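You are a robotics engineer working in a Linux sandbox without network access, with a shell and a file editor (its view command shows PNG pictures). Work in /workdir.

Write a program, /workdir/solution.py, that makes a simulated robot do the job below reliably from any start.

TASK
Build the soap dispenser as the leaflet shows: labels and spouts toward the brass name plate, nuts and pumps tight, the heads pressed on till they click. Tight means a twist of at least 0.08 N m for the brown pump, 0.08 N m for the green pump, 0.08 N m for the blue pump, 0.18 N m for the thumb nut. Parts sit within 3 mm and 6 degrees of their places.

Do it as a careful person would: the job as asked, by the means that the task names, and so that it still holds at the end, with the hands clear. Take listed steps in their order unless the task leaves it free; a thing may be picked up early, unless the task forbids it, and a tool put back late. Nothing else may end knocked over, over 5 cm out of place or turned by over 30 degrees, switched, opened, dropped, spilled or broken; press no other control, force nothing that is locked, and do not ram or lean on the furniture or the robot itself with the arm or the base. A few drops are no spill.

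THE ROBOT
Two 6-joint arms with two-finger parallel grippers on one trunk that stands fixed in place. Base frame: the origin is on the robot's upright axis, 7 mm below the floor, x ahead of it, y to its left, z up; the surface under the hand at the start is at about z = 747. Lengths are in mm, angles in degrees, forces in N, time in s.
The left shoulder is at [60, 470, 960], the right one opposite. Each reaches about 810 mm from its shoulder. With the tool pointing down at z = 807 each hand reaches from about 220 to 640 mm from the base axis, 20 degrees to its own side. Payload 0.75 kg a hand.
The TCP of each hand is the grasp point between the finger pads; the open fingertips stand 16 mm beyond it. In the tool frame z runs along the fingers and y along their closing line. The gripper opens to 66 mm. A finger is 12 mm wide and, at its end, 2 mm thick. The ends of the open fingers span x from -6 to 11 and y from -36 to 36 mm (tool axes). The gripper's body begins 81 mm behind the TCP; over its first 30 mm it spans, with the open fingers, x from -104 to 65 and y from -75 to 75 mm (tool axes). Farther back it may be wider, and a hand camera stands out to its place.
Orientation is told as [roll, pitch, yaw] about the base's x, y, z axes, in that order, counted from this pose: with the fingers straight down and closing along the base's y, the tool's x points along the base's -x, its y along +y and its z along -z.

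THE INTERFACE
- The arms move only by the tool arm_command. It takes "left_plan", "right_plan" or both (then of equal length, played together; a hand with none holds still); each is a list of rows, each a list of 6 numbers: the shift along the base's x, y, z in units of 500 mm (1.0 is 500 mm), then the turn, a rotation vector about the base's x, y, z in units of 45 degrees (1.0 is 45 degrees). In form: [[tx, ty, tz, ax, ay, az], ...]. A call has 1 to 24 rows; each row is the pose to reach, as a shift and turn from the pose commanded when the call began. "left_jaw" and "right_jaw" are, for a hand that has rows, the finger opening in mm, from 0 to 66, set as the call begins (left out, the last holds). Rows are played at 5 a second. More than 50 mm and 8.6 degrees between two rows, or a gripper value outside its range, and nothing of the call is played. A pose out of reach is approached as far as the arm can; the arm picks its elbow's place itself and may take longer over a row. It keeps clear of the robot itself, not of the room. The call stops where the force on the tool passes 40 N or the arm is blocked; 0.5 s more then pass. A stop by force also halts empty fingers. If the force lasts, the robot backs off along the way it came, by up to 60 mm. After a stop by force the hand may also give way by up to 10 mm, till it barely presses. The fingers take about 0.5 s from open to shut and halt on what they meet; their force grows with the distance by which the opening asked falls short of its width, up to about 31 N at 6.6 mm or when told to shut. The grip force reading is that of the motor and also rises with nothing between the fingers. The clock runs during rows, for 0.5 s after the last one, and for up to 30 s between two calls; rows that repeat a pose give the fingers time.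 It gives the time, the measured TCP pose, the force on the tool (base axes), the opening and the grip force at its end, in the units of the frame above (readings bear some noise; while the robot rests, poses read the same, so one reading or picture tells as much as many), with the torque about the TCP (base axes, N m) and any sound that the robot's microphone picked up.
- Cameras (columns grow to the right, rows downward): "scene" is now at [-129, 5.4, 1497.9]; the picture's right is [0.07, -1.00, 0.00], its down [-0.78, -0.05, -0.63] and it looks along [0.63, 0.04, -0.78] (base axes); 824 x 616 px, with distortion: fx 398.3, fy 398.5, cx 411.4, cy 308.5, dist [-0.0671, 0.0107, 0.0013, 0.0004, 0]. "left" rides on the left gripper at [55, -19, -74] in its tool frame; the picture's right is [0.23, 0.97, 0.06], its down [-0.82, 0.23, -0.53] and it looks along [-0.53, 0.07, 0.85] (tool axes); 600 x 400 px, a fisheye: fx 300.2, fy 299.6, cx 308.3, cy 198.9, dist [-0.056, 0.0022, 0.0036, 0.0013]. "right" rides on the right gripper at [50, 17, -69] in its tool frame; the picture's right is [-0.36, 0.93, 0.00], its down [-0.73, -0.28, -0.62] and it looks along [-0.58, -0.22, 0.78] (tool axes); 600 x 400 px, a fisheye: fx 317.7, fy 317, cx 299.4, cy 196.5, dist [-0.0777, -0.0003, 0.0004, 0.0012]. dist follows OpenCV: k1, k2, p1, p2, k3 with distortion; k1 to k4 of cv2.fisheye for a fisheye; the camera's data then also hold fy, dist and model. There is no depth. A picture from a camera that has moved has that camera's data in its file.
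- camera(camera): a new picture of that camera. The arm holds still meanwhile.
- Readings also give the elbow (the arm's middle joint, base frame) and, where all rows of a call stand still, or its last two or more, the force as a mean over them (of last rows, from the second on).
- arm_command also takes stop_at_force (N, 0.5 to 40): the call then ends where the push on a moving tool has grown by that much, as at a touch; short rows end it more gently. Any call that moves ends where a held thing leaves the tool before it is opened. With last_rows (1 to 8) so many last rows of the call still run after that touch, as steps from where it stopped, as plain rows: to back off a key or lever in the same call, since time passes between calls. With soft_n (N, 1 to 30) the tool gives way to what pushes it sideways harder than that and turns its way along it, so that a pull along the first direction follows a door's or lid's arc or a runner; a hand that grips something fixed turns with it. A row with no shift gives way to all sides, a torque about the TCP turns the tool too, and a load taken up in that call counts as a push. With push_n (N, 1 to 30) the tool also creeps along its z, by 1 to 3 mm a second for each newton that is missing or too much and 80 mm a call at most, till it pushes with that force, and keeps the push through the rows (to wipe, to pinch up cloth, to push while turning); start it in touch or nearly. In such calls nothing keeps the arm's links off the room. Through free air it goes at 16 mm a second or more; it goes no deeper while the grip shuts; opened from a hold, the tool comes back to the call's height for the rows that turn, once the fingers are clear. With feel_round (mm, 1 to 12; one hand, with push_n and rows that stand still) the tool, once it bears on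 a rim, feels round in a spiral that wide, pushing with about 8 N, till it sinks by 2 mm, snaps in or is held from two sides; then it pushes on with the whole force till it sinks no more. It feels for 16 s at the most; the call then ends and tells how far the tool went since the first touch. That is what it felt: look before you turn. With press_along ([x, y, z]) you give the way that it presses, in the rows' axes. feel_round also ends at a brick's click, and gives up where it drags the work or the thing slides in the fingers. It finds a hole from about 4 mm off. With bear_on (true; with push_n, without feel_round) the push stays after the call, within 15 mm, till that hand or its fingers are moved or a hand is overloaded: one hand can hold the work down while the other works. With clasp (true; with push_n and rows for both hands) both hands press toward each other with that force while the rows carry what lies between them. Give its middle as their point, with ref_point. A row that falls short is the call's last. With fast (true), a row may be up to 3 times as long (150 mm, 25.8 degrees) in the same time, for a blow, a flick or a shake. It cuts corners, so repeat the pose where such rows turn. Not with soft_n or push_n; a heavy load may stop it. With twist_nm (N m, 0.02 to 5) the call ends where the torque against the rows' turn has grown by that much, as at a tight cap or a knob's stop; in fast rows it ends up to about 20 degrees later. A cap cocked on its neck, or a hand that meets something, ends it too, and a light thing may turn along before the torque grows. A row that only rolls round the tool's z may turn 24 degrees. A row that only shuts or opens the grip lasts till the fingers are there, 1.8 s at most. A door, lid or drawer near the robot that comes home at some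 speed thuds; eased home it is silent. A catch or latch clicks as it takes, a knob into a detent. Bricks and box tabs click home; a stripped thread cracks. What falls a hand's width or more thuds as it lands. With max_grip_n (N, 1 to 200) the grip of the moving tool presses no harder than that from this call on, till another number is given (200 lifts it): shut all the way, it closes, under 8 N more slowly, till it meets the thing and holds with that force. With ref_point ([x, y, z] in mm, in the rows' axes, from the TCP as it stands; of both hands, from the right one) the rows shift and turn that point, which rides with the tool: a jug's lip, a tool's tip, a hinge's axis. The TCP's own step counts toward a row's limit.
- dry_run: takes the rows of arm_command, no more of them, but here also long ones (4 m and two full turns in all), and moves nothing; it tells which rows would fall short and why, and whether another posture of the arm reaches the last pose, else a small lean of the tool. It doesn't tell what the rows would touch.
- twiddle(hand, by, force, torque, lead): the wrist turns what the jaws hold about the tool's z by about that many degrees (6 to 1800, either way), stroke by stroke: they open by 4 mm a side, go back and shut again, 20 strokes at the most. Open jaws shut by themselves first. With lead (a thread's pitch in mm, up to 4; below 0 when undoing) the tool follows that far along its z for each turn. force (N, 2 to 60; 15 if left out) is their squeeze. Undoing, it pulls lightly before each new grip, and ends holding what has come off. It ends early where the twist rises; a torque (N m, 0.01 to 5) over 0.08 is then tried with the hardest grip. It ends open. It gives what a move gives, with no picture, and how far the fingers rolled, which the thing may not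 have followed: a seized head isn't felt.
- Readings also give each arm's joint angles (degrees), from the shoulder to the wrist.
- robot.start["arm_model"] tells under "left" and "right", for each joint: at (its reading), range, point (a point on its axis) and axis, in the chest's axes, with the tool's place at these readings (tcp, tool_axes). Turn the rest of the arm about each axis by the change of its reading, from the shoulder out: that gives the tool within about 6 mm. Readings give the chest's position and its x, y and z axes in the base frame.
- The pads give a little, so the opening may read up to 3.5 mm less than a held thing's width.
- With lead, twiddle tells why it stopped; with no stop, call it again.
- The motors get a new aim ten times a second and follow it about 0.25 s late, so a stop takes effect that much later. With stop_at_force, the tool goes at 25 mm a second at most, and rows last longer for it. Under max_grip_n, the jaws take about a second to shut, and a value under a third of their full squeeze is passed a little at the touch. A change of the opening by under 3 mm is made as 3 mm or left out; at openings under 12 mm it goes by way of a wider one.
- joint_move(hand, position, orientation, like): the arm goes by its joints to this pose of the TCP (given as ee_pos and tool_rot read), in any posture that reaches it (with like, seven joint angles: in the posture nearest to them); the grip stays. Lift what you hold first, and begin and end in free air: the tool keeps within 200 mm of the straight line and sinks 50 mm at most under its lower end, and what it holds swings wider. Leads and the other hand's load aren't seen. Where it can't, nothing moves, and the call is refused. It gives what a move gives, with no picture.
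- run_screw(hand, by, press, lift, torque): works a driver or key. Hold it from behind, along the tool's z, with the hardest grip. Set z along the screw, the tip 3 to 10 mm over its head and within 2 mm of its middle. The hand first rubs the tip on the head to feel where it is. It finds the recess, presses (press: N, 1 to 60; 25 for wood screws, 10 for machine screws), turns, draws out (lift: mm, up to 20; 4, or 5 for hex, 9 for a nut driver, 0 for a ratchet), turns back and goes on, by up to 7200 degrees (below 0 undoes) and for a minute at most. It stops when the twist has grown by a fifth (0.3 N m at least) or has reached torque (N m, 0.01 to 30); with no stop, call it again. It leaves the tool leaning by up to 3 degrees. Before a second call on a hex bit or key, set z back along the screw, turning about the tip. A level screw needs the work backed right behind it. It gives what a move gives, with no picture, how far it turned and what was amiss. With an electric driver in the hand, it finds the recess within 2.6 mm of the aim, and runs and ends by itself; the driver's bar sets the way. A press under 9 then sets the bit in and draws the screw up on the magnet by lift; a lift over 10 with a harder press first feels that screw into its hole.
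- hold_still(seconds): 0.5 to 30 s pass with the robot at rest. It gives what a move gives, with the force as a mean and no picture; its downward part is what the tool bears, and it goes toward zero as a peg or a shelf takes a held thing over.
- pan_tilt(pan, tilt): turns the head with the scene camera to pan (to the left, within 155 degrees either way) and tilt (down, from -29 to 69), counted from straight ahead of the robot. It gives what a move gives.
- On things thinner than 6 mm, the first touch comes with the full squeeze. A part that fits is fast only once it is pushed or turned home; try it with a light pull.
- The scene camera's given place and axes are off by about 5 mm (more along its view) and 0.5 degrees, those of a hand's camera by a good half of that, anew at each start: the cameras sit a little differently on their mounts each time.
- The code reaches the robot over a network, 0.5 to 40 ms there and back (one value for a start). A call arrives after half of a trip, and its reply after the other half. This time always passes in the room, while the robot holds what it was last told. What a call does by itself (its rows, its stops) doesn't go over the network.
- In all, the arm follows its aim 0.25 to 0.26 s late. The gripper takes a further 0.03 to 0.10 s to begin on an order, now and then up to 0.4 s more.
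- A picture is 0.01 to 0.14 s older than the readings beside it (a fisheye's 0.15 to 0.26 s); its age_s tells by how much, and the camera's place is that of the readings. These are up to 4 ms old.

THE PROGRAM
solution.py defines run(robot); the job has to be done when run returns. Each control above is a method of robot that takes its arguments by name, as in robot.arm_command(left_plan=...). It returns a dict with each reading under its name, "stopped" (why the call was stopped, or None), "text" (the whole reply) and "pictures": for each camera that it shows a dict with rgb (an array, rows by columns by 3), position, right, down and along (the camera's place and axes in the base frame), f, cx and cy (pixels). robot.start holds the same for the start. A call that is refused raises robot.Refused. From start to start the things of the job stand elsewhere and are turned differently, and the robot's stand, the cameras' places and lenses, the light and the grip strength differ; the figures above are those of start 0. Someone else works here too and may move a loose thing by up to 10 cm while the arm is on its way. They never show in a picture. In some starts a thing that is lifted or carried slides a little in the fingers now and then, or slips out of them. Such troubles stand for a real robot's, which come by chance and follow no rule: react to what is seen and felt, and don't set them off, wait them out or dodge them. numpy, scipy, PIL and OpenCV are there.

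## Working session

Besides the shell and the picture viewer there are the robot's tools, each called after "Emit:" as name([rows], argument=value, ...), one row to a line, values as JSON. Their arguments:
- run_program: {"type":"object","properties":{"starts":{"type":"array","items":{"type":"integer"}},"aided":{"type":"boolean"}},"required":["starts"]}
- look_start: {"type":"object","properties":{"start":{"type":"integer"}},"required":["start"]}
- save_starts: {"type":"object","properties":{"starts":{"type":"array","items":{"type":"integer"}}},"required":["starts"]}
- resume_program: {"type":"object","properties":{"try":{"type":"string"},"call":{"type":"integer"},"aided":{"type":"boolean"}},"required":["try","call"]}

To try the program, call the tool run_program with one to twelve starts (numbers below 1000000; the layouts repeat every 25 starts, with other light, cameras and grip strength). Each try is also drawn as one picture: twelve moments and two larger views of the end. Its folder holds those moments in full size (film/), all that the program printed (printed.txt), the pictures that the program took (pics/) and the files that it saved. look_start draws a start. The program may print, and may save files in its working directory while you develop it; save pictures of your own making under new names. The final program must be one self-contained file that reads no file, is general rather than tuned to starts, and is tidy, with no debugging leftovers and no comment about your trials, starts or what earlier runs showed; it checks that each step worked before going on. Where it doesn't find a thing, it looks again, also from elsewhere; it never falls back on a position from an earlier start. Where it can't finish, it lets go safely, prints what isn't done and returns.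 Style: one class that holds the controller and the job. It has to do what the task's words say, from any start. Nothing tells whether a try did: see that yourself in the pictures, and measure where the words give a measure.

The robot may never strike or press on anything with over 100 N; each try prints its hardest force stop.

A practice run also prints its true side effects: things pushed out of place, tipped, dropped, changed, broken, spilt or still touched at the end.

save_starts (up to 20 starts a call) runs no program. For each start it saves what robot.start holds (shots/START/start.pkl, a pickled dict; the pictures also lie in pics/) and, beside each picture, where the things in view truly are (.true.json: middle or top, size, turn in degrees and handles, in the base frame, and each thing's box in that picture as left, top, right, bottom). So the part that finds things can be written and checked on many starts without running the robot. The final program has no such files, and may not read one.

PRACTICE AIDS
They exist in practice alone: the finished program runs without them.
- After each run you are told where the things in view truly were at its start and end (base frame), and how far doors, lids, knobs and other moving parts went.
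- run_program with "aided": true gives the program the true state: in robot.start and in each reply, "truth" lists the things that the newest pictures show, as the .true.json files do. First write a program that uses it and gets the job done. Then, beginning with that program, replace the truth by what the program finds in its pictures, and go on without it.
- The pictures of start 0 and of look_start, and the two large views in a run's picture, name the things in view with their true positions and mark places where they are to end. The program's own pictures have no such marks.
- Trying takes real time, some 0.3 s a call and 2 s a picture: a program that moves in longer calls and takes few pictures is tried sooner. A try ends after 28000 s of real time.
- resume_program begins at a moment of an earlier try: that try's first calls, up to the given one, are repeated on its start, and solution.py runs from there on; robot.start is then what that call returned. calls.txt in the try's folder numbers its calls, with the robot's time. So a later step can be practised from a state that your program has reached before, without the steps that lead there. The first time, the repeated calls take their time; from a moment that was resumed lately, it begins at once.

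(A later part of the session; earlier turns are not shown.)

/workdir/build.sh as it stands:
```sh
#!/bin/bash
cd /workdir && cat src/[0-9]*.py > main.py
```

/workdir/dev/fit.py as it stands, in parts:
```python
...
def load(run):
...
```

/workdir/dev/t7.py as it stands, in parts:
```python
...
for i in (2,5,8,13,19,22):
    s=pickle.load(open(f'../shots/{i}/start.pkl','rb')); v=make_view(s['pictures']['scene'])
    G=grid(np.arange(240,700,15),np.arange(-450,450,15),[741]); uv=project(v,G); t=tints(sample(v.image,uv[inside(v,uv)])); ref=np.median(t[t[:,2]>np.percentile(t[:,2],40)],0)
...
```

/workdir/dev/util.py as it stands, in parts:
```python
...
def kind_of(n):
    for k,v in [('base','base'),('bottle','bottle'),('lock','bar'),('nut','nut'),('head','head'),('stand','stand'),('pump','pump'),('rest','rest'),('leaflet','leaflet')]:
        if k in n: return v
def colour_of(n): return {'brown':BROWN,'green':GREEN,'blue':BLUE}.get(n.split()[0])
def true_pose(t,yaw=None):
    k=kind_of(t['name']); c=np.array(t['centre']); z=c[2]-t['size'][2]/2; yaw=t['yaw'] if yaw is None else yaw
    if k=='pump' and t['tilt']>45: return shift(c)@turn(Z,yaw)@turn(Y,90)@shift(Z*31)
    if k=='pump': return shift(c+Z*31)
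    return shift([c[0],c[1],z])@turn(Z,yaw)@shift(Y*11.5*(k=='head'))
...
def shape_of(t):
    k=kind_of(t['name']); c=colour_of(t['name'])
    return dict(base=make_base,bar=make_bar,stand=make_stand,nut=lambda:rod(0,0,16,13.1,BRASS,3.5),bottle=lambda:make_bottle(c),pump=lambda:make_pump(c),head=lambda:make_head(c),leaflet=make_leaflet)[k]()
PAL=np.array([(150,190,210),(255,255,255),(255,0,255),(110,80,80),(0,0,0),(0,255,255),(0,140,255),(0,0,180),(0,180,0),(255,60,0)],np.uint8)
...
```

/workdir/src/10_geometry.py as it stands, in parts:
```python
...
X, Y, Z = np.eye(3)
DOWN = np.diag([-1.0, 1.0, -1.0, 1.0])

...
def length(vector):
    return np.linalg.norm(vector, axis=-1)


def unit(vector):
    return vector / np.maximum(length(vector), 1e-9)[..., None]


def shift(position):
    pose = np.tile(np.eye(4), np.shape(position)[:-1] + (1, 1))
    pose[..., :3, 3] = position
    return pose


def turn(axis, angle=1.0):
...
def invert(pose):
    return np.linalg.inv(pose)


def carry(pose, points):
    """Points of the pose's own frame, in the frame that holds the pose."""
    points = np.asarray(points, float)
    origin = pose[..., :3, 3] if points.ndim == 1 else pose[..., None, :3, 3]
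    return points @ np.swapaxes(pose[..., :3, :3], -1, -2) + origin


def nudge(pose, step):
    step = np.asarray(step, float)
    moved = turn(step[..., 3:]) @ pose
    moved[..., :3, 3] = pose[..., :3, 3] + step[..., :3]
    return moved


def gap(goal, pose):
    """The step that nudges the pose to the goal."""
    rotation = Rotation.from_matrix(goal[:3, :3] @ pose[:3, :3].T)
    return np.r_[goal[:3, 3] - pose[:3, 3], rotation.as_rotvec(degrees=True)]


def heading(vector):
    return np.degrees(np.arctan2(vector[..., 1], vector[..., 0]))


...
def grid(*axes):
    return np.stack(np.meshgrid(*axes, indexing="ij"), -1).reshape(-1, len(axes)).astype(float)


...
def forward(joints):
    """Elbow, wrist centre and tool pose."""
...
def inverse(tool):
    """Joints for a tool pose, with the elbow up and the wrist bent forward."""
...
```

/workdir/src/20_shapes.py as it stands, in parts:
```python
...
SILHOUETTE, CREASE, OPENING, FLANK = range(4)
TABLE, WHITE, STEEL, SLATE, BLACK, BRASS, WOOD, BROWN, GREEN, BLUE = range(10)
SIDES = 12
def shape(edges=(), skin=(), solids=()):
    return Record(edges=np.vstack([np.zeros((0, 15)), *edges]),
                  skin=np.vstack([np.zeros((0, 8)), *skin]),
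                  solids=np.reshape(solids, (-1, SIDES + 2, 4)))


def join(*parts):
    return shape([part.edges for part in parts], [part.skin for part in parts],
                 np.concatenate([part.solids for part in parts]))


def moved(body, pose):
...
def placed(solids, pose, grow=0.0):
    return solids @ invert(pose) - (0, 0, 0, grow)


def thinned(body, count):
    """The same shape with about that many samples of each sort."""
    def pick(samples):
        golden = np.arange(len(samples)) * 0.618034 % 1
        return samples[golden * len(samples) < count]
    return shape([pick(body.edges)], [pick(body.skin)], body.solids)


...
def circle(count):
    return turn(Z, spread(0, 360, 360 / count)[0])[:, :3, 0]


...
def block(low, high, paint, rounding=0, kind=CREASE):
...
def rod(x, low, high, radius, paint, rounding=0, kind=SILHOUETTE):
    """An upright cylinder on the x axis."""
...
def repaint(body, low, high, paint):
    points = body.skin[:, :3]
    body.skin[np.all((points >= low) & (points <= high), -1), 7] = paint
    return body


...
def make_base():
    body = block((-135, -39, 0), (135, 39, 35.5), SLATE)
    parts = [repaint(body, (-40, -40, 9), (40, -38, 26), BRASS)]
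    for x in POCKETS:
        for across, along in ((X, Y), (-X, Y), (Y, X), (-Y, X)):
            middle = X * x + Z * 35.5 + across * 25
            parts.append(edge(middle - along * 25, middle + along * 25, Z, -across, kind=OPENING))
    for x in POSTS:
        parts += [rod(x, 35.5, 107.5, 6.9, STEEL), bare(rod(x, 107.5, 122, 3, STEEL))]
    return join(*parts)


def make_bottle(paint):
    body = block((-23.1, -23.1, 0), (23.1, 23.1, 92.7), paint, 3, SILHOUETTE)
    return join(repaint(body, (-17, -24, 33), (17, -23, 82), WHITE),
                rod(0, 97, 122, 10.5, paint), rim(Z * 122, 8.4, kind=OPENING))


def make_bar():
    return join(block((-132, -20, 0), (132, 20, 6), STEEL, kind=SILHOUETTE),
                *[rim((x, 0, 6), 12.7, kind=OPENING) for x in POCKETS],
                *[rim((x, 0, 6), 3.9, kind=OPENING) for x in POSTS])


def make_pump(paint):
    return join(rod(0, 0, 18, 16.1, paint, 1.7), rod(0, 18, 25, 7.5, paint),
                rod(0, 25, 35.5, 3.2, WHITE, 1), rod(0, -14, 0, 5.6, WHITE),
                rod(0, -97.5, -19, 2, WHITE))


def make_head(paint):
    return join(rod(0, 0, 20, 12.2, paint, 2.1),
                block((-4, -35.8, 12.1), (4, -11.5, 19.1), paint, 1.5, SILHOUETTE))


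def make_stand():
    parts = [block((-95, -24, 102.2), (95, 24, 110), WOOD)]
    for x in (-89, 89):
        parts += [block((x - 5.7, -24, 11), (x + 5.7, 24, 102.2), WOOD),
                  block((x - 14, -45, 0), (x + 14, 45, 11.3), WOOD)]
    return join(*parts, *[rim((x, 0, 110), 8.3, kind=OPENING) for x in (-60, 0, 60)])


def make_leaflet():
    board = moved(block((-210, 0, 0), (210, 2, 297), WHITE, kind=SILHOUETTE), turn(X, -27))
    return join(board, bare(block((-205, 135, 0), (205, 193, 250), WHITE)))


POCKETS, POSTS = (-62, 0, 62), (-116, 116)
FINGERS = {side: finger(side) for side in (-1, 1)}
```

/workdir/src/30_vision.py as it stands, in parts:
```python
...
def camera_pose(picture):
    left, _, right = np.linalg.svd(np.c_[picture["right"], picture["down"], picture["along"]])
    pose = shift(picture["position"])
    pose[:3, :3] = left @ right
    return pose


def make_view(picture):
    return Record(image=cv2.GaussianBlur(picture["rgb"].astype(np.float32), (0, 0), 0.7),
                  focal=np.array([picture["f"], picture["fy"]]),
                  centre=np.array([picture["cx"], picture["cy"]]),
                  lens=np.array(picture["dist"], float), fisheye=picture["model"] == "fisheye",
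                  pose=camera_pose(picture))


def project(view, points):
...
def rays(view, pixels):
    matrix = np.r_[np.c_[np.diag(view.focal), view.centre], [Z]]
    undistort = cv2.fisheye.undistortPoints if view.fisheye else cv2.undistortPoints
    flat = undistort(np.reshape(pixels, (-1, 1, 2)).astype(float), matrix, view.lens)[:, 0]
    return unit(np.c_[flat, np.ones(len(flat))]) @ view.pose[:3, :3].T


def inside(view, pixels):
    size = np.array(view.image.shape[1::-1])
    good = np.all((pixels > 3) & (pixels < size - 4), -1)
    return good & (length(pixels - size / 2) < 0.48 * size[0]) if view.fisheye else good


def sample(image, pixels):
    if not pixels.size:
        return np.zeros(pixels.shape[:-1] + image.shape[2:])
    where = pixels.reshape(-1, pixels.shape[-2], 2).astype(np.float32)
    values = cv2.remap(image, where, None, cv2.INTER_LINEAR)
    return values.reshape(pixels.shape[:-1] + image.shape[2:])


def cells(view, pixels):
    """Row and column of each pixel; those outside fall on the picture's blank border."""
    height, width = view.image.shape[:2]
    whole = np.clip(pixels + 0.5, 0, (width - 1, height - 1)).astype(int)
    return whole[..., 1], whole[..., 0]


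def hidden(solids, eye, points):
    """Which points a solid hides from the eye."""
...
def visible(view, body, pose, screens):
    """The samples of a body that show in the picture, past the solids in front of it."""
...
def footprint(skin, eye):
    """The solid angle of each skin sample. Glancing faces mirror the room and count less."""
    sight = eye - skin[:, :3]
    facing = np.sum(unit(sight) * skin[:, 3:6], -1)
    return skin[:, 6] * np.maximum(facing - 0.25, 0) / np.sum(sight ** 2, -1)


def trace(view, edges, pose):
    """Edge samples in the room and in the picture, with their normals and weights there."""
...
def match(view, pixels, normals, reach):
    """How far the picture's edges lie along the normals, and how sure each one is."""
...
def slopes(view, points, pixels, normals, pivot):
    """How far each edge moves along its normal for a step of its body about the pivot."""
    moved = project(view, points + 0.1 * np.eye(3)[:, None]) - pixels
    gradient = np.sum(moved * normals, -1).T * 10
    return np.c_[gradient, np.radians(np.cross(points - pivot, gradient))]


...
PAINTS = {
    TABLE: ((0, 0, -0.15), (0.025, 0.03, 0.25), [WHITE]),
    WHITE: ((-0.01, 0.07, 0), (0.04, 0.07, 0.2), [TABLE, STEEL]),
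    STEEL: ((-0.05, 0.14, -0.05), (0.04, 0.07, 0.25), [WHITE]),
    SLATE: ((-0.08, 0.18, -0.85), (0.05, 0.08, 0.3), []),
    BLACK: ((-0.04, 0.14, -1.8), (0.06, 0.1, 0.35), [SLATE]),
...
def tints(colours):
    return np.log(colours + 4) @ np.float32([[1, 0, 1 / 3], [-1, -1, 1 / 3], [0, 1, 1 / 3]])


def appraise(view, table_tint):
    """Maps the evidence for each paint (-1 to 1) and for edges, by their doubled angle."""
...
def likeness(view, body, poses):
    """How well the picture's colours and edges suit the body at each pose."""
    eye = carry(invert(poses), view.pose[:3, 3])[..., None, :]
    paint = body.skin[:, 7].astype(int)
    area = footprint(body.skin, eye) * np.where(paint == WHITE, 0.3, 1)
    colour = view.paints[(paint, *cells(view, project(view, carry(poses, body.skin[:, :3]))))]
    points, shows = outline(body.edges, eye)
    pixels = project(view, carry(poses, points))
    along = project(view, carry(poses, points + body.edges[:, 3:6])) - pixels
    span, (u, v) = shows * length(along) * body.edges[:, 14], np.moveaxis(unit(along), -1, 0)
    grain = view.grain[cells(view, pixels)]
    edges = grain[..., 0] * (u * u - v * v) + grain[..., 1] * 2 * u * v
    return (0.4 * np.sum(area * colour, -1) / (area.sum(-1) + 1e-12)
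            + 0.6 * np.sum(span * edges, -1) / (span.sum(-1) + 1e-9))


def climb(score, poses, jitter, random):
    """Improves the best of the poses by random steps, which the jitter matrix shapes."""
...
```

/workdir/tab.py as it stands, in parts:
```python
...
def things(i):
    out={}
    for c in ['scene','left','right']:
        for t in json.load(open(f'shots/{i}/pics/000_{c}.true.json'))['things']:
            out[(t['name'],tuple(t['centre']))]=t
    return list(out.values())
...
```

View /workdir/v/a.png

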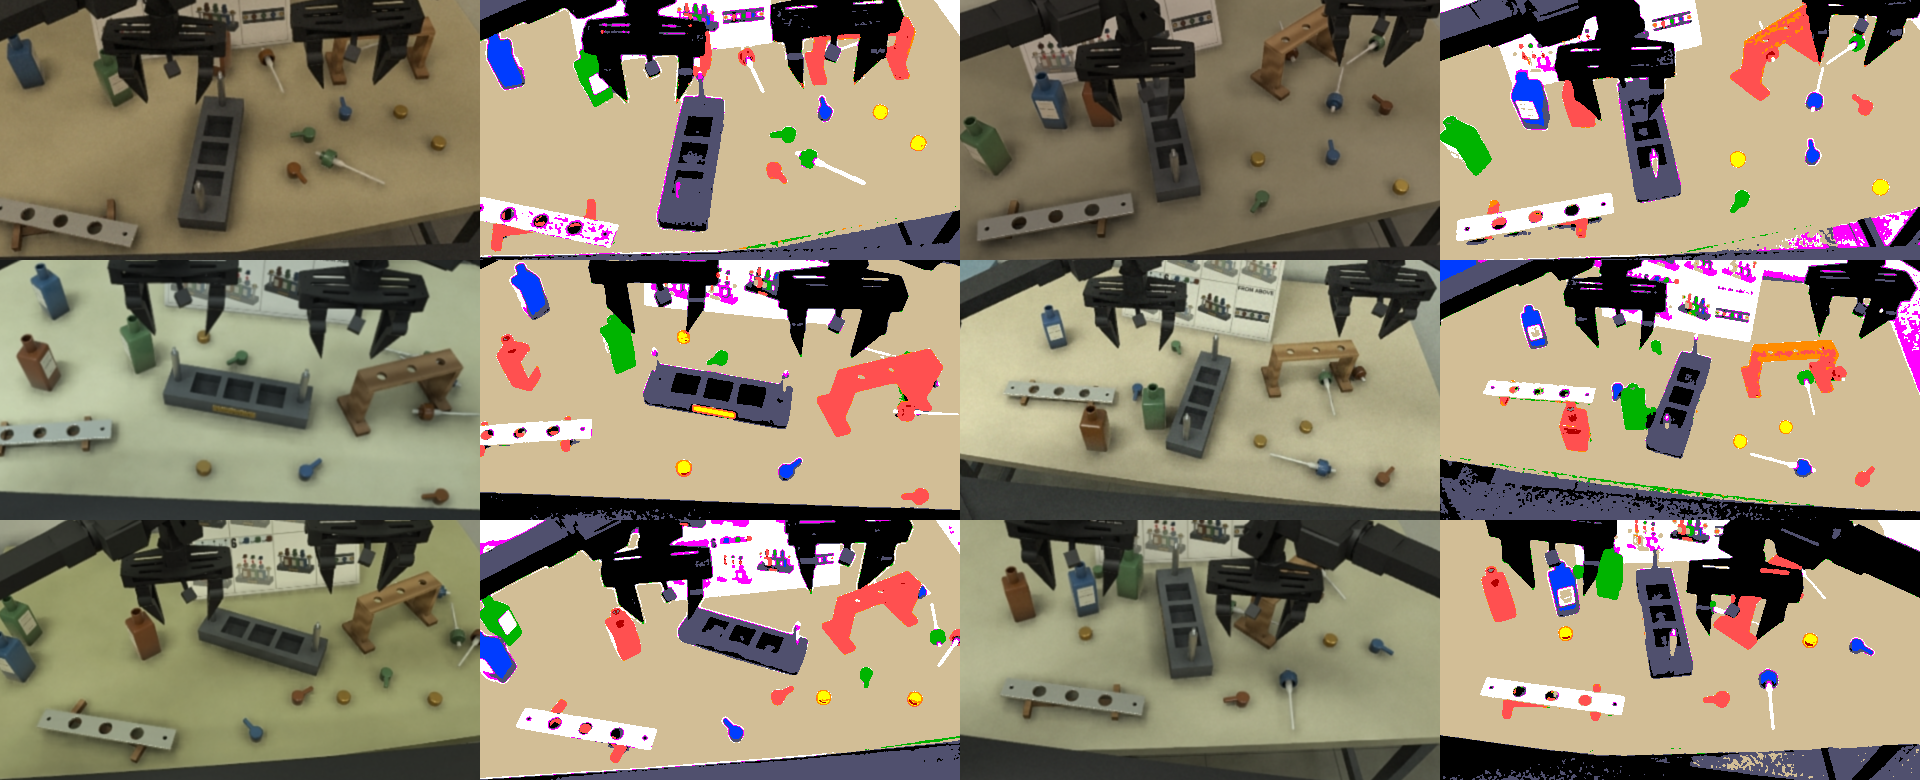

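```bash
cd /workdir && python - <<'E'
p='src/20_shapes.py'; s=open(p).read()
s=s.replace("TABLE, WHITE, STEEL, SLATE","TABLE, LABEL, PALE, SLATE").replace("(17, -23, 82), WHITE)","(17, -23, 82), LABEL)").replace("WHITE","PALE").replace("STEEL","PALE")
s=s.replace('''    for x in POCKETS:
        for across''','''    for x in POCKETS:
        repaint(body, (x - 25, -25, 35), (x + 25, 25, 36), BLACK)
        for across''')
s=s.replace('''def make_stand():''','''def make_nut():
    return rod(0, 0, 16, 13.1, BRASS, 3.5)


def make_stand():''')
open(p,'w').write(s)
p='src/30_vision.py'; s=open(p).read()
s=s.replace('''    TABLE: ((0, 0, -0.15), (0.025, 0.03, 0.25), [WHITE]),
    WHITE: ((-0.01, 0.07, 0), (0.04, 0.07, 0.2), [TABLE, STEEL]),
    STEEL: ((-0.05, 0.14, -0.05), (0.04, 0.07, 0.25), [WHITE]),
''','''    TABLE: ((0, 0, -0.15), (0.025, 0.03, 0.25), [LABEL]),
    LABEL: ((-0.01, 0.06, -0.05), (0.04, 0.07, 0.2), [TABLE, PALE]),
    PALE: ((-0.035, 0.11, 0), (0.04, 0.07, 0.25), [LABEL]),
''')
s=s.replace("area = footprint(body.skin, eye) * np.where(paint == WHITE, 0.3, 1)","area = footprint(body.skin, eye)")
open(p,'w').write(s)
p='src/10_geometry.py'; s=open(p).read()
s=s.replace('''def heading(vector):''','''def leverage(parent, pose, pivot):
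    """Turns a step of a pose within its parent into a step about a pivot in the room."""
    axes = parent[:3, :3]
    matrix = np.kron(np.eye(2), axes)
    matrix[:3, 3:] = np.radians(np.cross(axes.T, pivot - carry(parent, pose[:3, 3]))).T
    return matrix


def heading(vector):''')
s=s.replace("DOWN = np.diag","ROOM = np.eye(4)\nDOWN = np.diag")
open(p,'w').write(s)
E
cat > src/50_state.py <<'E'
COLOURS = dict(brown=BROWN, green=GREEN, blue=BLUE)
SLACK = np.array([0.8, 0.8, 0.8, 0.15, 0.15, 0.15])
AREA = np.array([[170, -760], [900, 680]])


class Dispenser:
    """The controller and the job."""

    def __init__(self, robot):
        self.robot, self.reading = robot, robot.start
        self.random = np.random.default_rng(0)
        self.covariance, self.frames, self.things = np.zeros((0, 0)), [], []
        self.table = self.add_frame(shift(Z * 741), (0, 0, 10, 0, 0, 0))
        self.scene = self.add_frame(ROOM, (5, 5, 8, 0.5, 0.5, 0.5), tint=None)
        self.arms = [self.add_arm(name) for name in ("left", "right")]
        top = self.arms[0].shoulder[2, 3] - 127
        self.deck = block((-400, -620, 500), (178, 620, top), BLACK).solids
        lying = turn(Y, 90)
        self.leaflet = self.add_thing("leaflet", make_leaflet(), PALE)
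        self.base = self.add_thing("base", make_base(), SLATE, symmetry=2)
        self.stand = self.add_thing("pump stand", make_stand(), WOOD)
        self.bar = self.add_thing("lock bar", make_bar(), PALE,
                                  [shift(Z * 14), ROOM], symmetry=2)
        self.bottles = [self.add_thing(f"{name} bottle", make_bottle(paint), paint,
                                       [ROOM, shift(Z * 23.1) @ lying], symmetry=4)
                        for name, paint in COLOURS.items()]
        self.pumps = [self.add_thing(f"{name} pump", make_pump(paint), paint,
                                     [shift(Z * 16.1) @ lying])
                      for name, paint in COLOURS.items()]
        self.heads = [self.add_thing(f"{name} head", make_head(paint), paint)
                      for name, paint in COLOURS.items()]
        self.nuts = [self.add_thing(f"{name} nut", make_nut(), BRASS)
                     for name in ("first", "second")]

    # What is known, and how well

    def add_slot(self, sigma):
        slot = len(self.covariance) + np.arange(6)
        self.covariance = np.pad(self.covariance, (0, 6))
        self.covariance[slot, slot] = np.square(sigma)
        return slot

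    def add_frame(self, pose, sigma, **more):
        self.frames.append(Record(pose=pose, slot=self.add_slot(sigma), **more))
        return self.frames[-1]

    def add_arm(self, name):
        shoulder = shift(np.add(self.reading["chest position"],
                                self.reading["arm_model"][name]["point"][1]))
        mount = invert(self.read_tool(name)) @ camera_pose(self.reading["pictures"][name])
        arm = Record(name=name, shoulder=shoulder, lag=np.zeros(6), load=None, bias=np.zeros(6),
                     slot=self.add_slot((1, 0.7, 0.8, 2.5, 2.5, 2.5)),
                     root=self.add_frame(shoulder, (5, 5, 2.5, 0.3, 0.3, 0)),
                     slack=self.add_frame(ROOM, SLACK),
                     camera=self.add_frame(mount, (2.5, 2.5, 3, 0.35, 0.35, 0.35), tint=None))
        arm.joints = inverse(invert(shoulder) @ self.read_tool(name))
        return arm

    def add_thing(self, name, body, paint, rests=(ROOM,), symmetry=1):
        self.things.append(self.add_frame(
            ROOM, np.zeros(6), name=name, kind=name.split()[-1], shape=body, paint=paint,
            rests=np.array(rests), votes=np.zeros(symmetry), found=False, hand=None, seat=None,
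            fit=0, doubted=False))
        return self.things[-1]

    def read_tool(self, name):
        pose = shift(self.reading[f"{name}_ee_pos"])
        angles = self.reading[f"{name}_tool_rot"]
        pose[:3, :3] = Rotation.from_euler("xyz", angles, degrees=True).as_matrix()
        return pose @ DOWN

    def opening(self, arm):
        return self.reading[f"{arm.name}_opening"]

    def tool(self, arm):
        """Where the tool truly is."""
        return arm.root.pose @ forward(arm.joints + arm.bias)[2] @ arm.slack.pose

    def parent(self, thing):
        return self.tool(thing.hand) if thing.hand else ROOM

    def pose(self, thing):
        return self.parent(thing) @ thing.pose

    def known(self):
        return [thing for thing in self.things if thing.found]

    def loosen(self, frame, sigma):
        self.covariance[frame.slot, frame.slot] += np.square(sigma)

    def assume(self, thing, pose, sigma, hand=None, under=None):
        """Starts the estimate of a thing afresh: in a hand, or on what is under it."""
        thing.pose, thing.hand, thing.found, thing.doubted = pose, hand, True, False
        link = np.eye(len(self.covariance))
        link[thing.slot] = 0
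        if under:
            link[np.ix_(thing.slot, under.slot)] = leverage(ROOM, under.pose, pose[:3, 3])
        self.covariance = link @ self.covariance @ link.T
        self.loosen(thing, sigma)

    def correct(self, step):
        for frame in self.frames:
            frame.pose = nudge(frame.pose, step[frame.slot])
        for arm in self.arms:
            arm.bias = arm.bias + step[arm.slot]

    def call(self, control, **arguments):
        """Runs a control. An arm's small unmodelled errors change as it travels."""
        self.reading = getattr(self.robot, control)(**arguments)
        for arm in self.arms:
            joints = inverse(invert(arm.shoulder) @ self.read_tool(arm.name))
            kept = np.exp(-length(joints - arm.joints) / 60)
            arm.joints, slot = joints, arm.slack.slot
            arm.slack.pose = nudge(ROOM, gap(arm.slack.pose, ROOM) * kept)
            self.covariance[slot] *= kept
            self.covariance[:, slot] *= kept
            self.loosen(arm.slack, SLACK * np.sqrt(1 - kept ** 2))
        return self.reading

E
cat > src/55_seeing.py <<'E'
    # Seeing

    def snap(self, arm):
        """A new picture from an arm's camera, or from the scene camera if there is no arm."""
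        name = arm.name if arm else "scene"
        view = make_view(self.robot.camera(camera=name)["pictures"][name])
        view.arm, view.given = arm, view.pose
        self.aim(view)
        self.screen(view)
        camera = arm.camera if arm else self.scene
        spots = grid(range(230, 720, 14), range(-520, 520, 14), [self.table.pose[2, 3]])
        spots = spots[inside(view, project(view, spots))]
        spots = spots[~hidden(self.screens(view), view.pose[:3, 3], spots)]
        if len(spots) > 40 or camera.tint is None:
            tint = tints(sample(view.image, project(view, spots)))
            camera.tint = np.median(tint[tint[:, 2] >= np.percentile(tint[:, 2], 40)], 0)
        appraise(view, camera.tint)
        return view

    def aim(self, view):
        arm = view.arm
        view.pose = self.tool(arm) @ arm.camera.pose if arm else view.given @ self.scene.pose

    def fingers(self, arm):
        return join(*[moved(body, shift(Y * side * self.opening(arm) / 2))
                      for side, body in FINGERS.items()])

    def screen(self, view):
        view.solids = {thing.name: placed(thing.shape.solids, self.pose(thing), 0.7)
                       for thing in self.known()}
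        view.solids["deck"] = self.deck
        for arm in self.arms:
            view.solids[arm.name] = placed(self.fingers(arm).solids, self.tool(arm), 0.7)

    def screens(self, view, thing=None):
        return np.concatenate([solids for name, solids in view.solids.items()
                               if not thing or name != thing.name])

    def sensitivity(self, view, thing, pivot):
        """The step of a thing (none: of the room) against the camera, for each error."""
        matrix, arm = np.zeros((6, len(self.covariance))), view.arm
        if thing:
            matrix[:, thing.slot] = leverage(self.parent(thing), thing.pose, pivot)
        if not arm:
            matrix[:, self.scene.slot] = -leverage(view.given, self.scene.pose, pivot)
            return matrix
        tool = self.tool(arm)
        matrix[:, arm.camera.slot] = -leverage(tool, arm.camera.pose, pivot)
        if not (thing and thing.hand):
            bent = forward(arm.joints + arm.bias + 0.01 * np.eye(7, 6))[2]
            steps = np.array([gap(pose, bent[6]) for pose in bent[:6]]).T / 0.01
            matrix[:, arm.slot] = -leverage(arm.root.pose, bent[6], pivot) @ steps
            matrix[:, arm.root.slot] = -leverage(ROOM, arm.root.pose, pivot)
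            matrix[:, arm.slack.slot] = -leverage(tool, arm.slack.pose, pivot)
        return matrix

    def home_in(self, view, body, pose, matrix, offset):
        """Searches round a doubtful pose and moves the estimate there, noting the offset."""
        doubt = matrix @ self.covariance @ matrix.T + 1e-4 * np.eye(6)
        jitter, body = np.linalg.cholesky(doubt).T, thinned(body, 150)
        seeds = nudge(pose, np.r_[np.zeros((1, 6)), self.random.normal(0, 1.3, (400, 6)) @ jitter])
        best, score = climb(lambda poses: likeness(view, body, poses), seeds, jitter / 2,
                            self.random)
        if score > 0.3:
            step = self.covariance @ matrix.T @ np.linalg.solve(doubt, gap(best, pose))
            offset += step
            self.correct(step)
            self.aim(view)
            self.screen(view)
        return score

    def blur(self, view, body, pose, matrix):
        """By how many pixels the body's edges may be off."""
        points, pixels, normals, _ = trace(view, body.edges, pose)
        rates = slopes(view, points, pixels, normals, pose[:3, 3]) @ matrix
        return np.sqrt(np.mean(np.sum(rates @ self.covariance * rates, -1)))

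    def showing(self, view, thing):
        """What shows of a thing, if that is enough to judge it by."""
        if thing.hand and thing.hand is not view.arm:
            return None
        pose = self.pose(thing)
        body = visible(view, thing.shape, pose, self.screens(view, thing))
        return body if trace(view, body.edges, pose)[3].sum() > 5 and len(body.skin) > 5 else None

    def refine(self, view, sights, offset):
        """The filter's update from the edges of the things in sight."""
        for reach in (2.5, 2, 1.5, 1.2, 1, 1):
            information, pull = np.zeros_like(self.covariance), np.zeros(len(offset))
            for thing, body in sights:
                pose = self.pose(thing)
                weights, force = edge_pull(view, body.edges, pose, reach)
                matrix = self.sensitivity(view, thing, pose[:3, 3])
                information += matrix.T @ weights @ matrix
                pull += matrix.T @ (force + weights @ matrix @ offset)
            posterior = np.linalg.solve(np.eye(len(offset)) + self.covariance @ information,
                                        self.covariance)
            self.correct(posterior @ pull - offset)
            offset = posterior @ pull
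            self.aim(view)
        self.covariance = (posterior + posterior.T) / 2
        self.screen(view)

    def look(self, arm=None):
        """Takes a picture, follows the known things in it and seeks those that are missing."""
        view, offset = self.snap(arm), np.zeros(len(self.covariance))
        standing = [moved(body, thing.pose) for thing in self.known()
                    if not thing.hand and (body := self.showing(view, thing))]
        if standing:
            room = moved(join(*standing), shift(-view.pose[:3, 3]))
            pose, matrix = shift(view.pose[:3, 3]), self.sensitivity(view, None, view.pose[:3, 3])
            if self.blur(view, room, pose, matrix) > 6:
                self.home_in(view, room, pose, matrix, offset)
        sights = []
        for thing in self.things:
            thing.fit = 0
            if not thing.found or not (body := self.showing(view, thing)):
                continue
            pose = self.pose(thing)
            matrix = self.sensitivity(view, thing, pose[:3, 3])
            matrix[:, np.setdiff1d(range(len(offset)), thing.slot)] = 0
            if self.blur(view, body, pose, matrix) > 4:
                self.home_in(view, body, pose, matrix, offset)
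                body = self.showing(view, thing) or body
            if colouring(view, body, self.pose(thing)) > -0.1:
                sights.append((thing, body))
        self.refine(view, sights, offset)
        for thing in self.things:
            if thing.found:
                self.judge(view, thing)
        for thing in self.things:
            if not thing.hand and not thing.seat and (thing.doubted or not thing.found):
                self.seek(view, thing)
        return view

    def judge(self, view, thing):
        """Notes how well a thing suits the picture, and which way its label or plate faces."""
        body = self.showing(view, thing)
        if not body:
            return
        pose = self.pose(thing)
        thing.fit = agreement(view, body, pose)
        if thing.fit > 0.55:
            thing.doubted = False
        elif thing.fit < 0.3 and share(view, body, thing.shape, pose) > 0.5:
            thing.doubted = True
        if thing.fit > 0.55 and len(thing.votes) > 1:
            turns = turn(Z, np.arange(len(thing.votes)) * 360 / len(thing.votes))
            thing.votes += [marking(view, thing.shape, pose @ spin, self.screens(view, thing))
                            for spin in turns]
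            best = thing.votes.argmax()
            thing.pose, thing.votes = thing.pose @ turns[best], np.roll(thing.votes, -best)

    def seek(self, view, thing):
        """Searches the table in the picture for a thing."""
        others = [other for other in self.known() if other is not thing and not other.doubted]
        blanked = blank(view, [(other.shape, self.pose(other), other.paint) for other in others
                               if other.paint in (thing.paint, *PAINTS[thing.paint][2])])
        rests = self.table.pose @ (thing.rests if thing.found else thing.rests[:1])
        seeds = guesses(blanked, thing.shape, thing.paint, rests, self.random)
        middle = thing.shape.skin[thing.shape.skin[:, 7] == thing.paint, :3].mean(0)
        screens = np.concatenate([self.deck] + [view.solids[other.name] for other in others])
        centres = carry(seeds, middle)
        good = np.all((centres[:, :2] > AREA[0]) & (centres[:, :2] < AREA[1]), -1)
        good[good] = ~hidden(screens, view.pose[:3, 3], centres[good])
        if not good.any():
            return
        size = length(thing.shape.skin[:, :3] - middle).mean()
        jitter = np.diag([2 + size / 10, 2 + size / 10, 0, 0, 0, min(500 / size, 30)])
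        coarse = moved(thinned(thing.shape, 130), shift(-middle))
        pose, _ = climb(lambda poses: likeness(blanked, coarse, poses),
                        seeds[good][:1500] @ shift(middle), jitter, self.random)
        pose = pose @ shift(-middle)
        body = visible(view, thing.shape, pose, self.screens(view, thing))
        fit = agreement(blanked, body, pose)
        self.note("seek", thing, pose, fit, share(view, body, thing.shape, pose))
        if fit > 0.55 and share(view, body, thing.shape, pose) > 0.4:
            self.assume(thing, pose, (30, 30, 0.3, 0.2, 0.2, 15), under=self.table)
            thing.votes[:] = 0
            self.refine(view, [(thing, body)], np.zeros(len(self.covariance)))
            self.judge(view, thing)

    def note(self, *what):
        pass

E
cat >> src/30_vision.py <<'E'
def edge_pull(view, edges, pose, reach):
    """What the edges tell about a step of their body, allowing for the model's own errors."""
    points, pixels, normals, weight = trace(view, edges, pose)
    offsets, sure = match(view, pixels, normals, reach)
    rates = slopes(view, points, pixels, normals, pose[:3, 3])
    weighted = rates.T * weight * sure / (0.6 * reach) ** 2
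    sight = points.mean(0) - view.pose[:3, 3]
    size = 2 * length(points - points.mean(0)).mean() + 1
    errors = np.diag(np.repeat([0.1 + length(sight) / 1000, 10 / size], 3) ** 2)
    errors[:3, :3] += np.outer(sight, sight) * (0.5 * length(sight) / view.focal[0] / size) ** 2
    lever = leverage(ROOM, shift(points.mean(0)), pose[:3, 3])
    damping = np.linalg.inv(np.eye(6) + weighted @ rates @ lever @ errors @ lever.T)
    return damping @ weighted @ rates, damping @ weighted @ offsets


def colouring(view, body, pose):
    area = footprint(body.skin, carry(invert(pose), view.pose[:3, 3]))
    where = cells(view, project(view, carry(pose, body.skin[:, :3])))
    return area @ view.paints[(body.skin[:, 7].astype(int), *where)] / (area.sum() + 1e-12)


def agreement(view, body, pose):
    """Near 1 where the visible samples find both their colour and their edges."""
    if not len(body.edges):
        return 0
    _, pixels, normals, weight = trace(view, body.edges, pose)
    across = np.c_[normals[:, 1] ** 2 - normals[:, 0] ** 2, -2 * normals.prod(-1)]
    aligned = np.sum(unit(view.grain[cells(view, pixels)]) * across, -1) > 0.5
    edges = np.average(match(view, pixels, normals, 1)[1] * aligned, weights=weight + 1e-9)
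    return np.sqrt(edges * max(0.2 + 0.8 * colouring(view, body, pose), 0))


def share(view, part, whole, pose):
    """How much of the side that faces the camera is in sight."""
    eye = carry(invert(pose), view.pose[:3, 3])
    return footprint(part.skin, eye).sum() / footprint(whole.skin, eye).sum()


def marking(view, body, pose, screens):
    """Pixels that speak for the label or name plate at this pose, less those against it."""
    mark = shape(skin=[body.skin[np.isin(body.skin[:, 7], (LABEL, BRASS))]], solids=body.solids)
    mark = visible(view, mark, pose, screens)
    area = footprint(mark.skin, carry(invert(pose), view.pose[:3, 3])).sum()
    return area * view.focal.prod() * colouring(view, mark, pose)


def blank(view, bodies):
    """A copy of the view without the colour that these bodies account for."""
    mask = np.zeros(view.image.shape[:2], np.uint8)
    for body, pose, paint in bodies:
        skin = body.skin[body.skin[:, 7] == paint]
        points = carry(pose, skin[:, :3])
        radii = 1.5 + 0.7 * np.sqrt(skin[:, 6]) * view.focal[0] / length(points - view.pose[:3, 3])
        for pixel, radius in zip(project(view, points).clip(-99, 9999).round(), radii):
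            cv2.circle(mask, pixel.astype(int), int(radius), 1, -1)
    return Record(**{**vars(view), "paints": np.where(mask, np.minimum(view.paints, 0),
                                                      view.paints)})


def guesses(view, body, paint, rests, random, count=4000):
    """Resting poses that each put some of the body's paint on a pixel of that paint."""
    pixels = np.argwhere(view.paints[paint] > 0.5)[:, ::-1]
    if len(pixels) < 12:
        return np.zeros((0, 4, 4))
    sight = rays(view, random.choice(pixels, count))
    poses = turn(Z, random.uniform(0, 360, count)) @ random.choice(rests, count)
    spots = random.choice(body.skin[body.skin[:, 7] == paint, :3], count)
    spots = carry(poses, spots[:, None])[:, 0] - view.pose[:3, 3]
    distance = spots[:, 2] / np.minimum(sight[:, 2], -1e-3)
    return shift(sight * distance[:, None] - spots) @ poses


E
./build.sh; cd dev; cat >> util.py <<'E'
def overlay(d,v,S=1.5,gamma=.75):
    im=cv2.resize((255*(v.image[...,::-1]/255)**gamma).astype(np.uint8),None,fx=S,fy=S,interpolation=cv2.INTER_CUBIC)
    for t in d.known():
        P=d.pose(t); b=visible(v,t.shape,P,d.screens(v,t))
        if not len(b.edges): continue
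        uv=trace(v,b.edges,P)[1]
        for p in uv: cv2.circle(im,tuple(((p+.5)*S*16-8).astype(int)),12,(0,0,255) if t.doubted else (0,255,255),-1,cv2.LINE_AA,4)
        cv2.putText(im,f'{t.fit:.2f}',tuple((uv.min(0)*S).astype(int)),0,.4,(255,0,255))
    return im
def compare(d,truth,shiftz=True):
    out=[]; E=[]
    for t in d.things:
        c=[u for u in truth if kind_of(u['name'])==t.kind and (t.kind=='nut' or colour_of(u['name']) in(None,t.paint))]
        if not c: continue
        if not t.found: out.append(f'{t.name}:MISSING'); continue
        P=d.pose(t); c.sort(key=lambda u:length(np.array(u['centre'])-P[:3,3])); u=c[0]
        if t.kind=='pump': e=np.r_[carry(P,-31*Z)-u['centre'],0]
        elif t.kind=='leaflet': e=np.r_[carry(P,[0,96.5,132.5])-u['centre'],(heading(P[:3,0])-u['yaw']+180)%360-180]
        else:
            g=gap(P,true_pose(u)); m={'nut':1e-9,'bar':180,'stand':180}.get(t.kind,360); e=np.r_[g[:3],(g[5]+m/2)%m-m/2]
        E.append((t,e))
    med=np.median([e[:3] for t,e in E],0) if E else 0
    return out,med,[(t,e-np.r_[med,0]) for t,e in E]
E
sed -i 's/nut=lambda:rod(0,0,16,13.1,BRASS,3.5)/nut=make_nut/' util.py
cat > t8.py <<'E'
from util import *
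class Fake:
    def camera(s,camera): return s.next
    def hold_still(s): return s.next
class D(Dispenser):
    def note(s,w,t,p,*a): print('   ',w,t.name,p[:3,3].round(),np.round(a,2))
L=pickle.load(open(f'../runs/{sys.argv[1]}/log.pkl','rb')); r=Fake(); r.start=L[0][2]; d=D(r); ims=[]; n=0
truth=list({(t['name'],tuple(t['centre'])):t for x in L for t in x[2].get('truth',[]) if kind_of(t['name'])}.values())
pics=[(k['camera'],o,l) for nm,k,o,l in L if nm=='camera']
sel=[pics[0]]+pics[8:14]+pics[41:47]
for c,o,l in sel:
    r.next=l; d.call('hold_still'); r.next=o; t0=time.time()
    v=d.look({'scene':None,'left':d.arms[0],'right':d.arms[1]}[c])
    print(c,round(time.time()-t0,2),' '.join(f'{t.fit:.2f}' for t in d.things),d.arms[0].bias,d.arms[1].bias,d.table.pose[2,3].round(1)); ims.append(cv2.resize(overlay(d,v),(750,500)))
    if c=='scene': cv2.imwrite('../v/b.png',overlay(d,v,3)[300:1300,400:2200])
m,med,E=compare(d,truth); print(m,med)
for t,e in E: print(t.name,e,t.votes)
for a in d.arms: print(gap(a.root.pose,a.shoulder),a.camera.pose[:3,3])
cv2.imwrite('../v/a.png',np.vstack([np.hstack(ims[1:3]),np.hstack(ims[7:9])]))
E
python t8.py 005_start17
```

```text
    seek leaflet [615. 106. 741.] [0.45 0.63]
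    seek base [385. -60. 741.] [0.67 0.96]
    seek pump stand [ 508. -329.  734.] [0.77 0.82]
    seek lock bar [ 885. -461.  748.] [0.64 1.  ]
    seek brown bottle [300. 396. 734.] [0.81 0.88]
    seek green bottle [382. 121. 734.] [0.84 0.87]
    seek blue bottle [395. 284. 733.] [0.6  0.89]
    seek brown pump [317. -34. 749.] [0.74 0.91]
    seek green pump [ 307. -284.  749.] [0.8  0.88]
    seek blue pump [ 498. -196.  749.] [0.72 1.  ]
    seek brown head [271.   7. 733.] [0.79 1.  ]
    seek green head [ 472. -485.  733.] [0.87 0.95]
    seek blue head [ 284. -199.  733.] [0.76 0.98]
    seek first nut [ 308. -395.  733.] [0.9 1. ]
    seek second nut [349. -55. 733.] [0.06 0.51]
scene 2.49 0.00 0.73 0.78 0.61 0.80 0.84 0.58 0.74 0.80 0.68 0.77 0.87 0.71 0.88 0.00 [0. 0. 0. 0. 0. 0.] [0. 0. 0. 0. 0. 0.] 732.9
    seek leaflet [ 817. -106.  737.] [0.51 1.  ]
left 0.8 0.00 0.00 0.00 0.50 0.75 0.00 0.68 0.00 0.00 0.00 0.00 0.00 0.00 0.00 0.00 [ 0.46 -0.07  0.11 -2.81 -1.9  -3.95] [0. 0. 0. 0. 0. 0.] 736.6
    seek leaflet [924.  44. 738.] [0.6 1. ]
left 0.65 0.62 0.00 0.76 0.61 0.85 0.88 0.77 0.00 0.00 0.48 0.00 0.00 0.00 0.00 0.00 [ 0.52 -0.23 -0.19 -2.97 -1.46 -4.19] [0. 0. 0. 0. 0. 0.] 737.9
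left 0.4 0.51 0.54 0.00 0.46 0.93 0.85 0.78 0.00 0.00 0.60 0.00 0.00 0.00 0.00 0.00 [-0.05  0.64 -0.8  -2.93 -1.51 -4.93] [0. 0. 0. 0. 0. 0.] 739.5
    seek brown pump [308. -38. 753.] [0.75 1.  ]
    seek green pump [ 300. -281.  753.] [0.75 0.65]
    seek blue pump [ 490. -198.  753.] [0.64 0.83]
    seek brown head [263.   4. 737.] [0.79 0.99]
    seek blue head [ 276. -199.  737.] [0.7  0.91]
    seek first nut [ 302. -390.  737.] [0.79 1.  ]
    seek second nut [ 205. -164.  737.] [0.67 1.  ]
left 2.08 0.00 0.42 0.00 0.00 0.00 0.00 0.00 0.76 0.73 0.67 0.80 0.00 0.63 0.79 0.65 [-0.09  0.14 -0.17 -2.91 -1.88 -5.2 ] [0. 0. 0. 0. 0. 0.] 737.0
left 0.34 0.00 0.38 0.41 0.38 0.00 0.00 0.00 0.80 0.73 0.73 0.00 0.61 0.00 0.77 0.58 [-0.19  0.38 -0.65 -2.99 -1.81 -5.06] [0. 0. 0. 0. 0. 0.] 738.8
    seek base [380. -65. 737.] [0.73 0.92]
left 0.76 0.00 0.73 0.31 0.00 0.00 0.30 0.00 0.81 0.72 0.60 0.83 0.72 0.61 0.79 0.50 [ 0.04  0.46 -0.45 -3.   -2.02 -4.75] [0. 0. 0. 0. 0. 0.] 736.8
right 0.49 0.31 0.65 0.00 0.00 0.86 0.79 0.72 0.76 0.00 0.00 0.84 0.00 0.00 0.00 0.00 [-0.02  0.42 -0.5  -3.02 -1.94 -4.69] [-0.57 -0.19 -0.22  1.42  1.49 -0.08] 737.3
    seek blue pump [ 503. -199.  757.] [0.73 0.79]
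right 0.71 0.35 0.38 0.66 0.62 0.00 0.00 0.00 0.00 0.00 0.73 0.00 0.88 0.00 0.00 0.00 [-0.13  0.36 -0.58 -3.01 -1.84 -4.7 ] [ 0.01 -1.09 -0.3   0.14  1.71  1.46] 740.6
    seek green pump [ 310. -283.  760.] [0.82 0.8 ]
    seek blue head [ 289. -198.  744.] [0.3 0.3]
    seek second nut [ 218. -159.  744.] [0.81 1.  ]
right 0.95 0.24 0.00 0.80 0.60 0.00 0.00 0.00 0.00 0.80 0.00 0.00 0.86 0.00 0.45 0.79 [ 0.04  0.38 -0.68 -3.03 -1.75 -4.66] [-0.34 -0.25 -1.54  1.67  2.65  0.03] 743.6
    seek blue pump [ 493. -202.  759.] [0.76 1.  ]
    seek blue head [834. 226. 743.] [0. 0.]
right 0.86 0.00 0.73 0.18 0.41 0.00 0.00 0.00 0.00 0.30 0.76 0.00 0.00 0.00 0.00 0.00 [ 0.01  0.37 -0.68 -3.03 -1.74 -4.68] [-0.27 -0.25 -1.51  1.4   3.04  0.24] 743.0
    seek brown bottle [296. 396. 743.] [0.8  0.99]
    seek green bottle [369. 121. 743.] [0.73 0.79]
    seek blue bottle [388. 283. 743.] [0.77 0.97]
    seek brown pump [295. -31. 759.] [0.67 1.  ]
    seek brown head [253.  10. 743.] [0.88 0.98]
    seek blue head [762. 166. 743.] [0. 0.]
    seek second nut [ 186. -160.  743.] [0.9  0.91]
right 1.88 0.43 0.33 0.00 0.00 0.83 0.76 0.78 0.70 0.00 0.00 0.87 0.00 0.00 0.00 0.87 [ 0.08  0.38 -0.71 -3.05 -1.72 -4.62] [-0.36 -0.1  -1.55  1.61  2.64  0.02] 743.0
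    seek brown pump [312. -32. 758.] [0.76 0.83]
    seek green pump [ 301. -284.  758.] [0.78 0.97]
    seek blue pump [508. 541. 758.] [0.   0.55]
    seek second nut [ 206. -161.  742.] [0.88 1.  ]
right 1.29 0.27 0.76 0.68 0.00 0.00 0.34 0.45 0.76 0.84 0.00 0.00 0.78 0.86 0.89 0.88 [ 0.08  0.38 -0.69 -3.07 -1.77 -4.56] [-0.38 -0.18 -1.25  1.74  2.36 -0.26] 741.6
[] [0.39 0.9  2.62]
leaflet [297.5  147.89  -0.1   71.8 ] [0.]
base [-0.3  -0.69  0.2   0.11] [314.87   0.  ]
pump stand [11.   -4.94 -0.   -0.99] [0.]
lock bar [ 625.92 -673.01    0.      4.12] [0. 0.]
brown bottle [-5.16  0.98 -0.03 -3.12] [165.01   0.     0.     0.  ]
green bottle [-9.92 -0.73  0.02 -7.  ] [  48.34    0.      0.   -103.81]
blue bottle [-9.06 -0.22 -0.12  3.41] [   0.   -313.44    0.      0.  ]
brown pump [1.14 2.43 0.07 0.  ] [0.]
green pump [-1.39  0.25  0.07  0.  ] [0.]
blue pump [ 3.27 -3.25  0.14  0.  ] [0.]
brown head [-13.97   3.25  -0.04  -1.31] [0.]
green head [ 4.15 -5.25 -0.05 -2.05] [0.]
blue head [0.   0.27 0.08 0.5 ] [0.]
first nut [-0.2   0.    0.09 -0.  ] [0.]
second nut [ 0.36  1.02 -0.06 -0.  ] [0.]
[-1.96  9.26  0.03 -0.26 -0.07  0.  ] [ 43.09 -16.2  -68.25]
[-0.55 -4.94 -2.25 -0.12 -0.05 -0.  ] [ 43.36  11.26 -69.85]
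```

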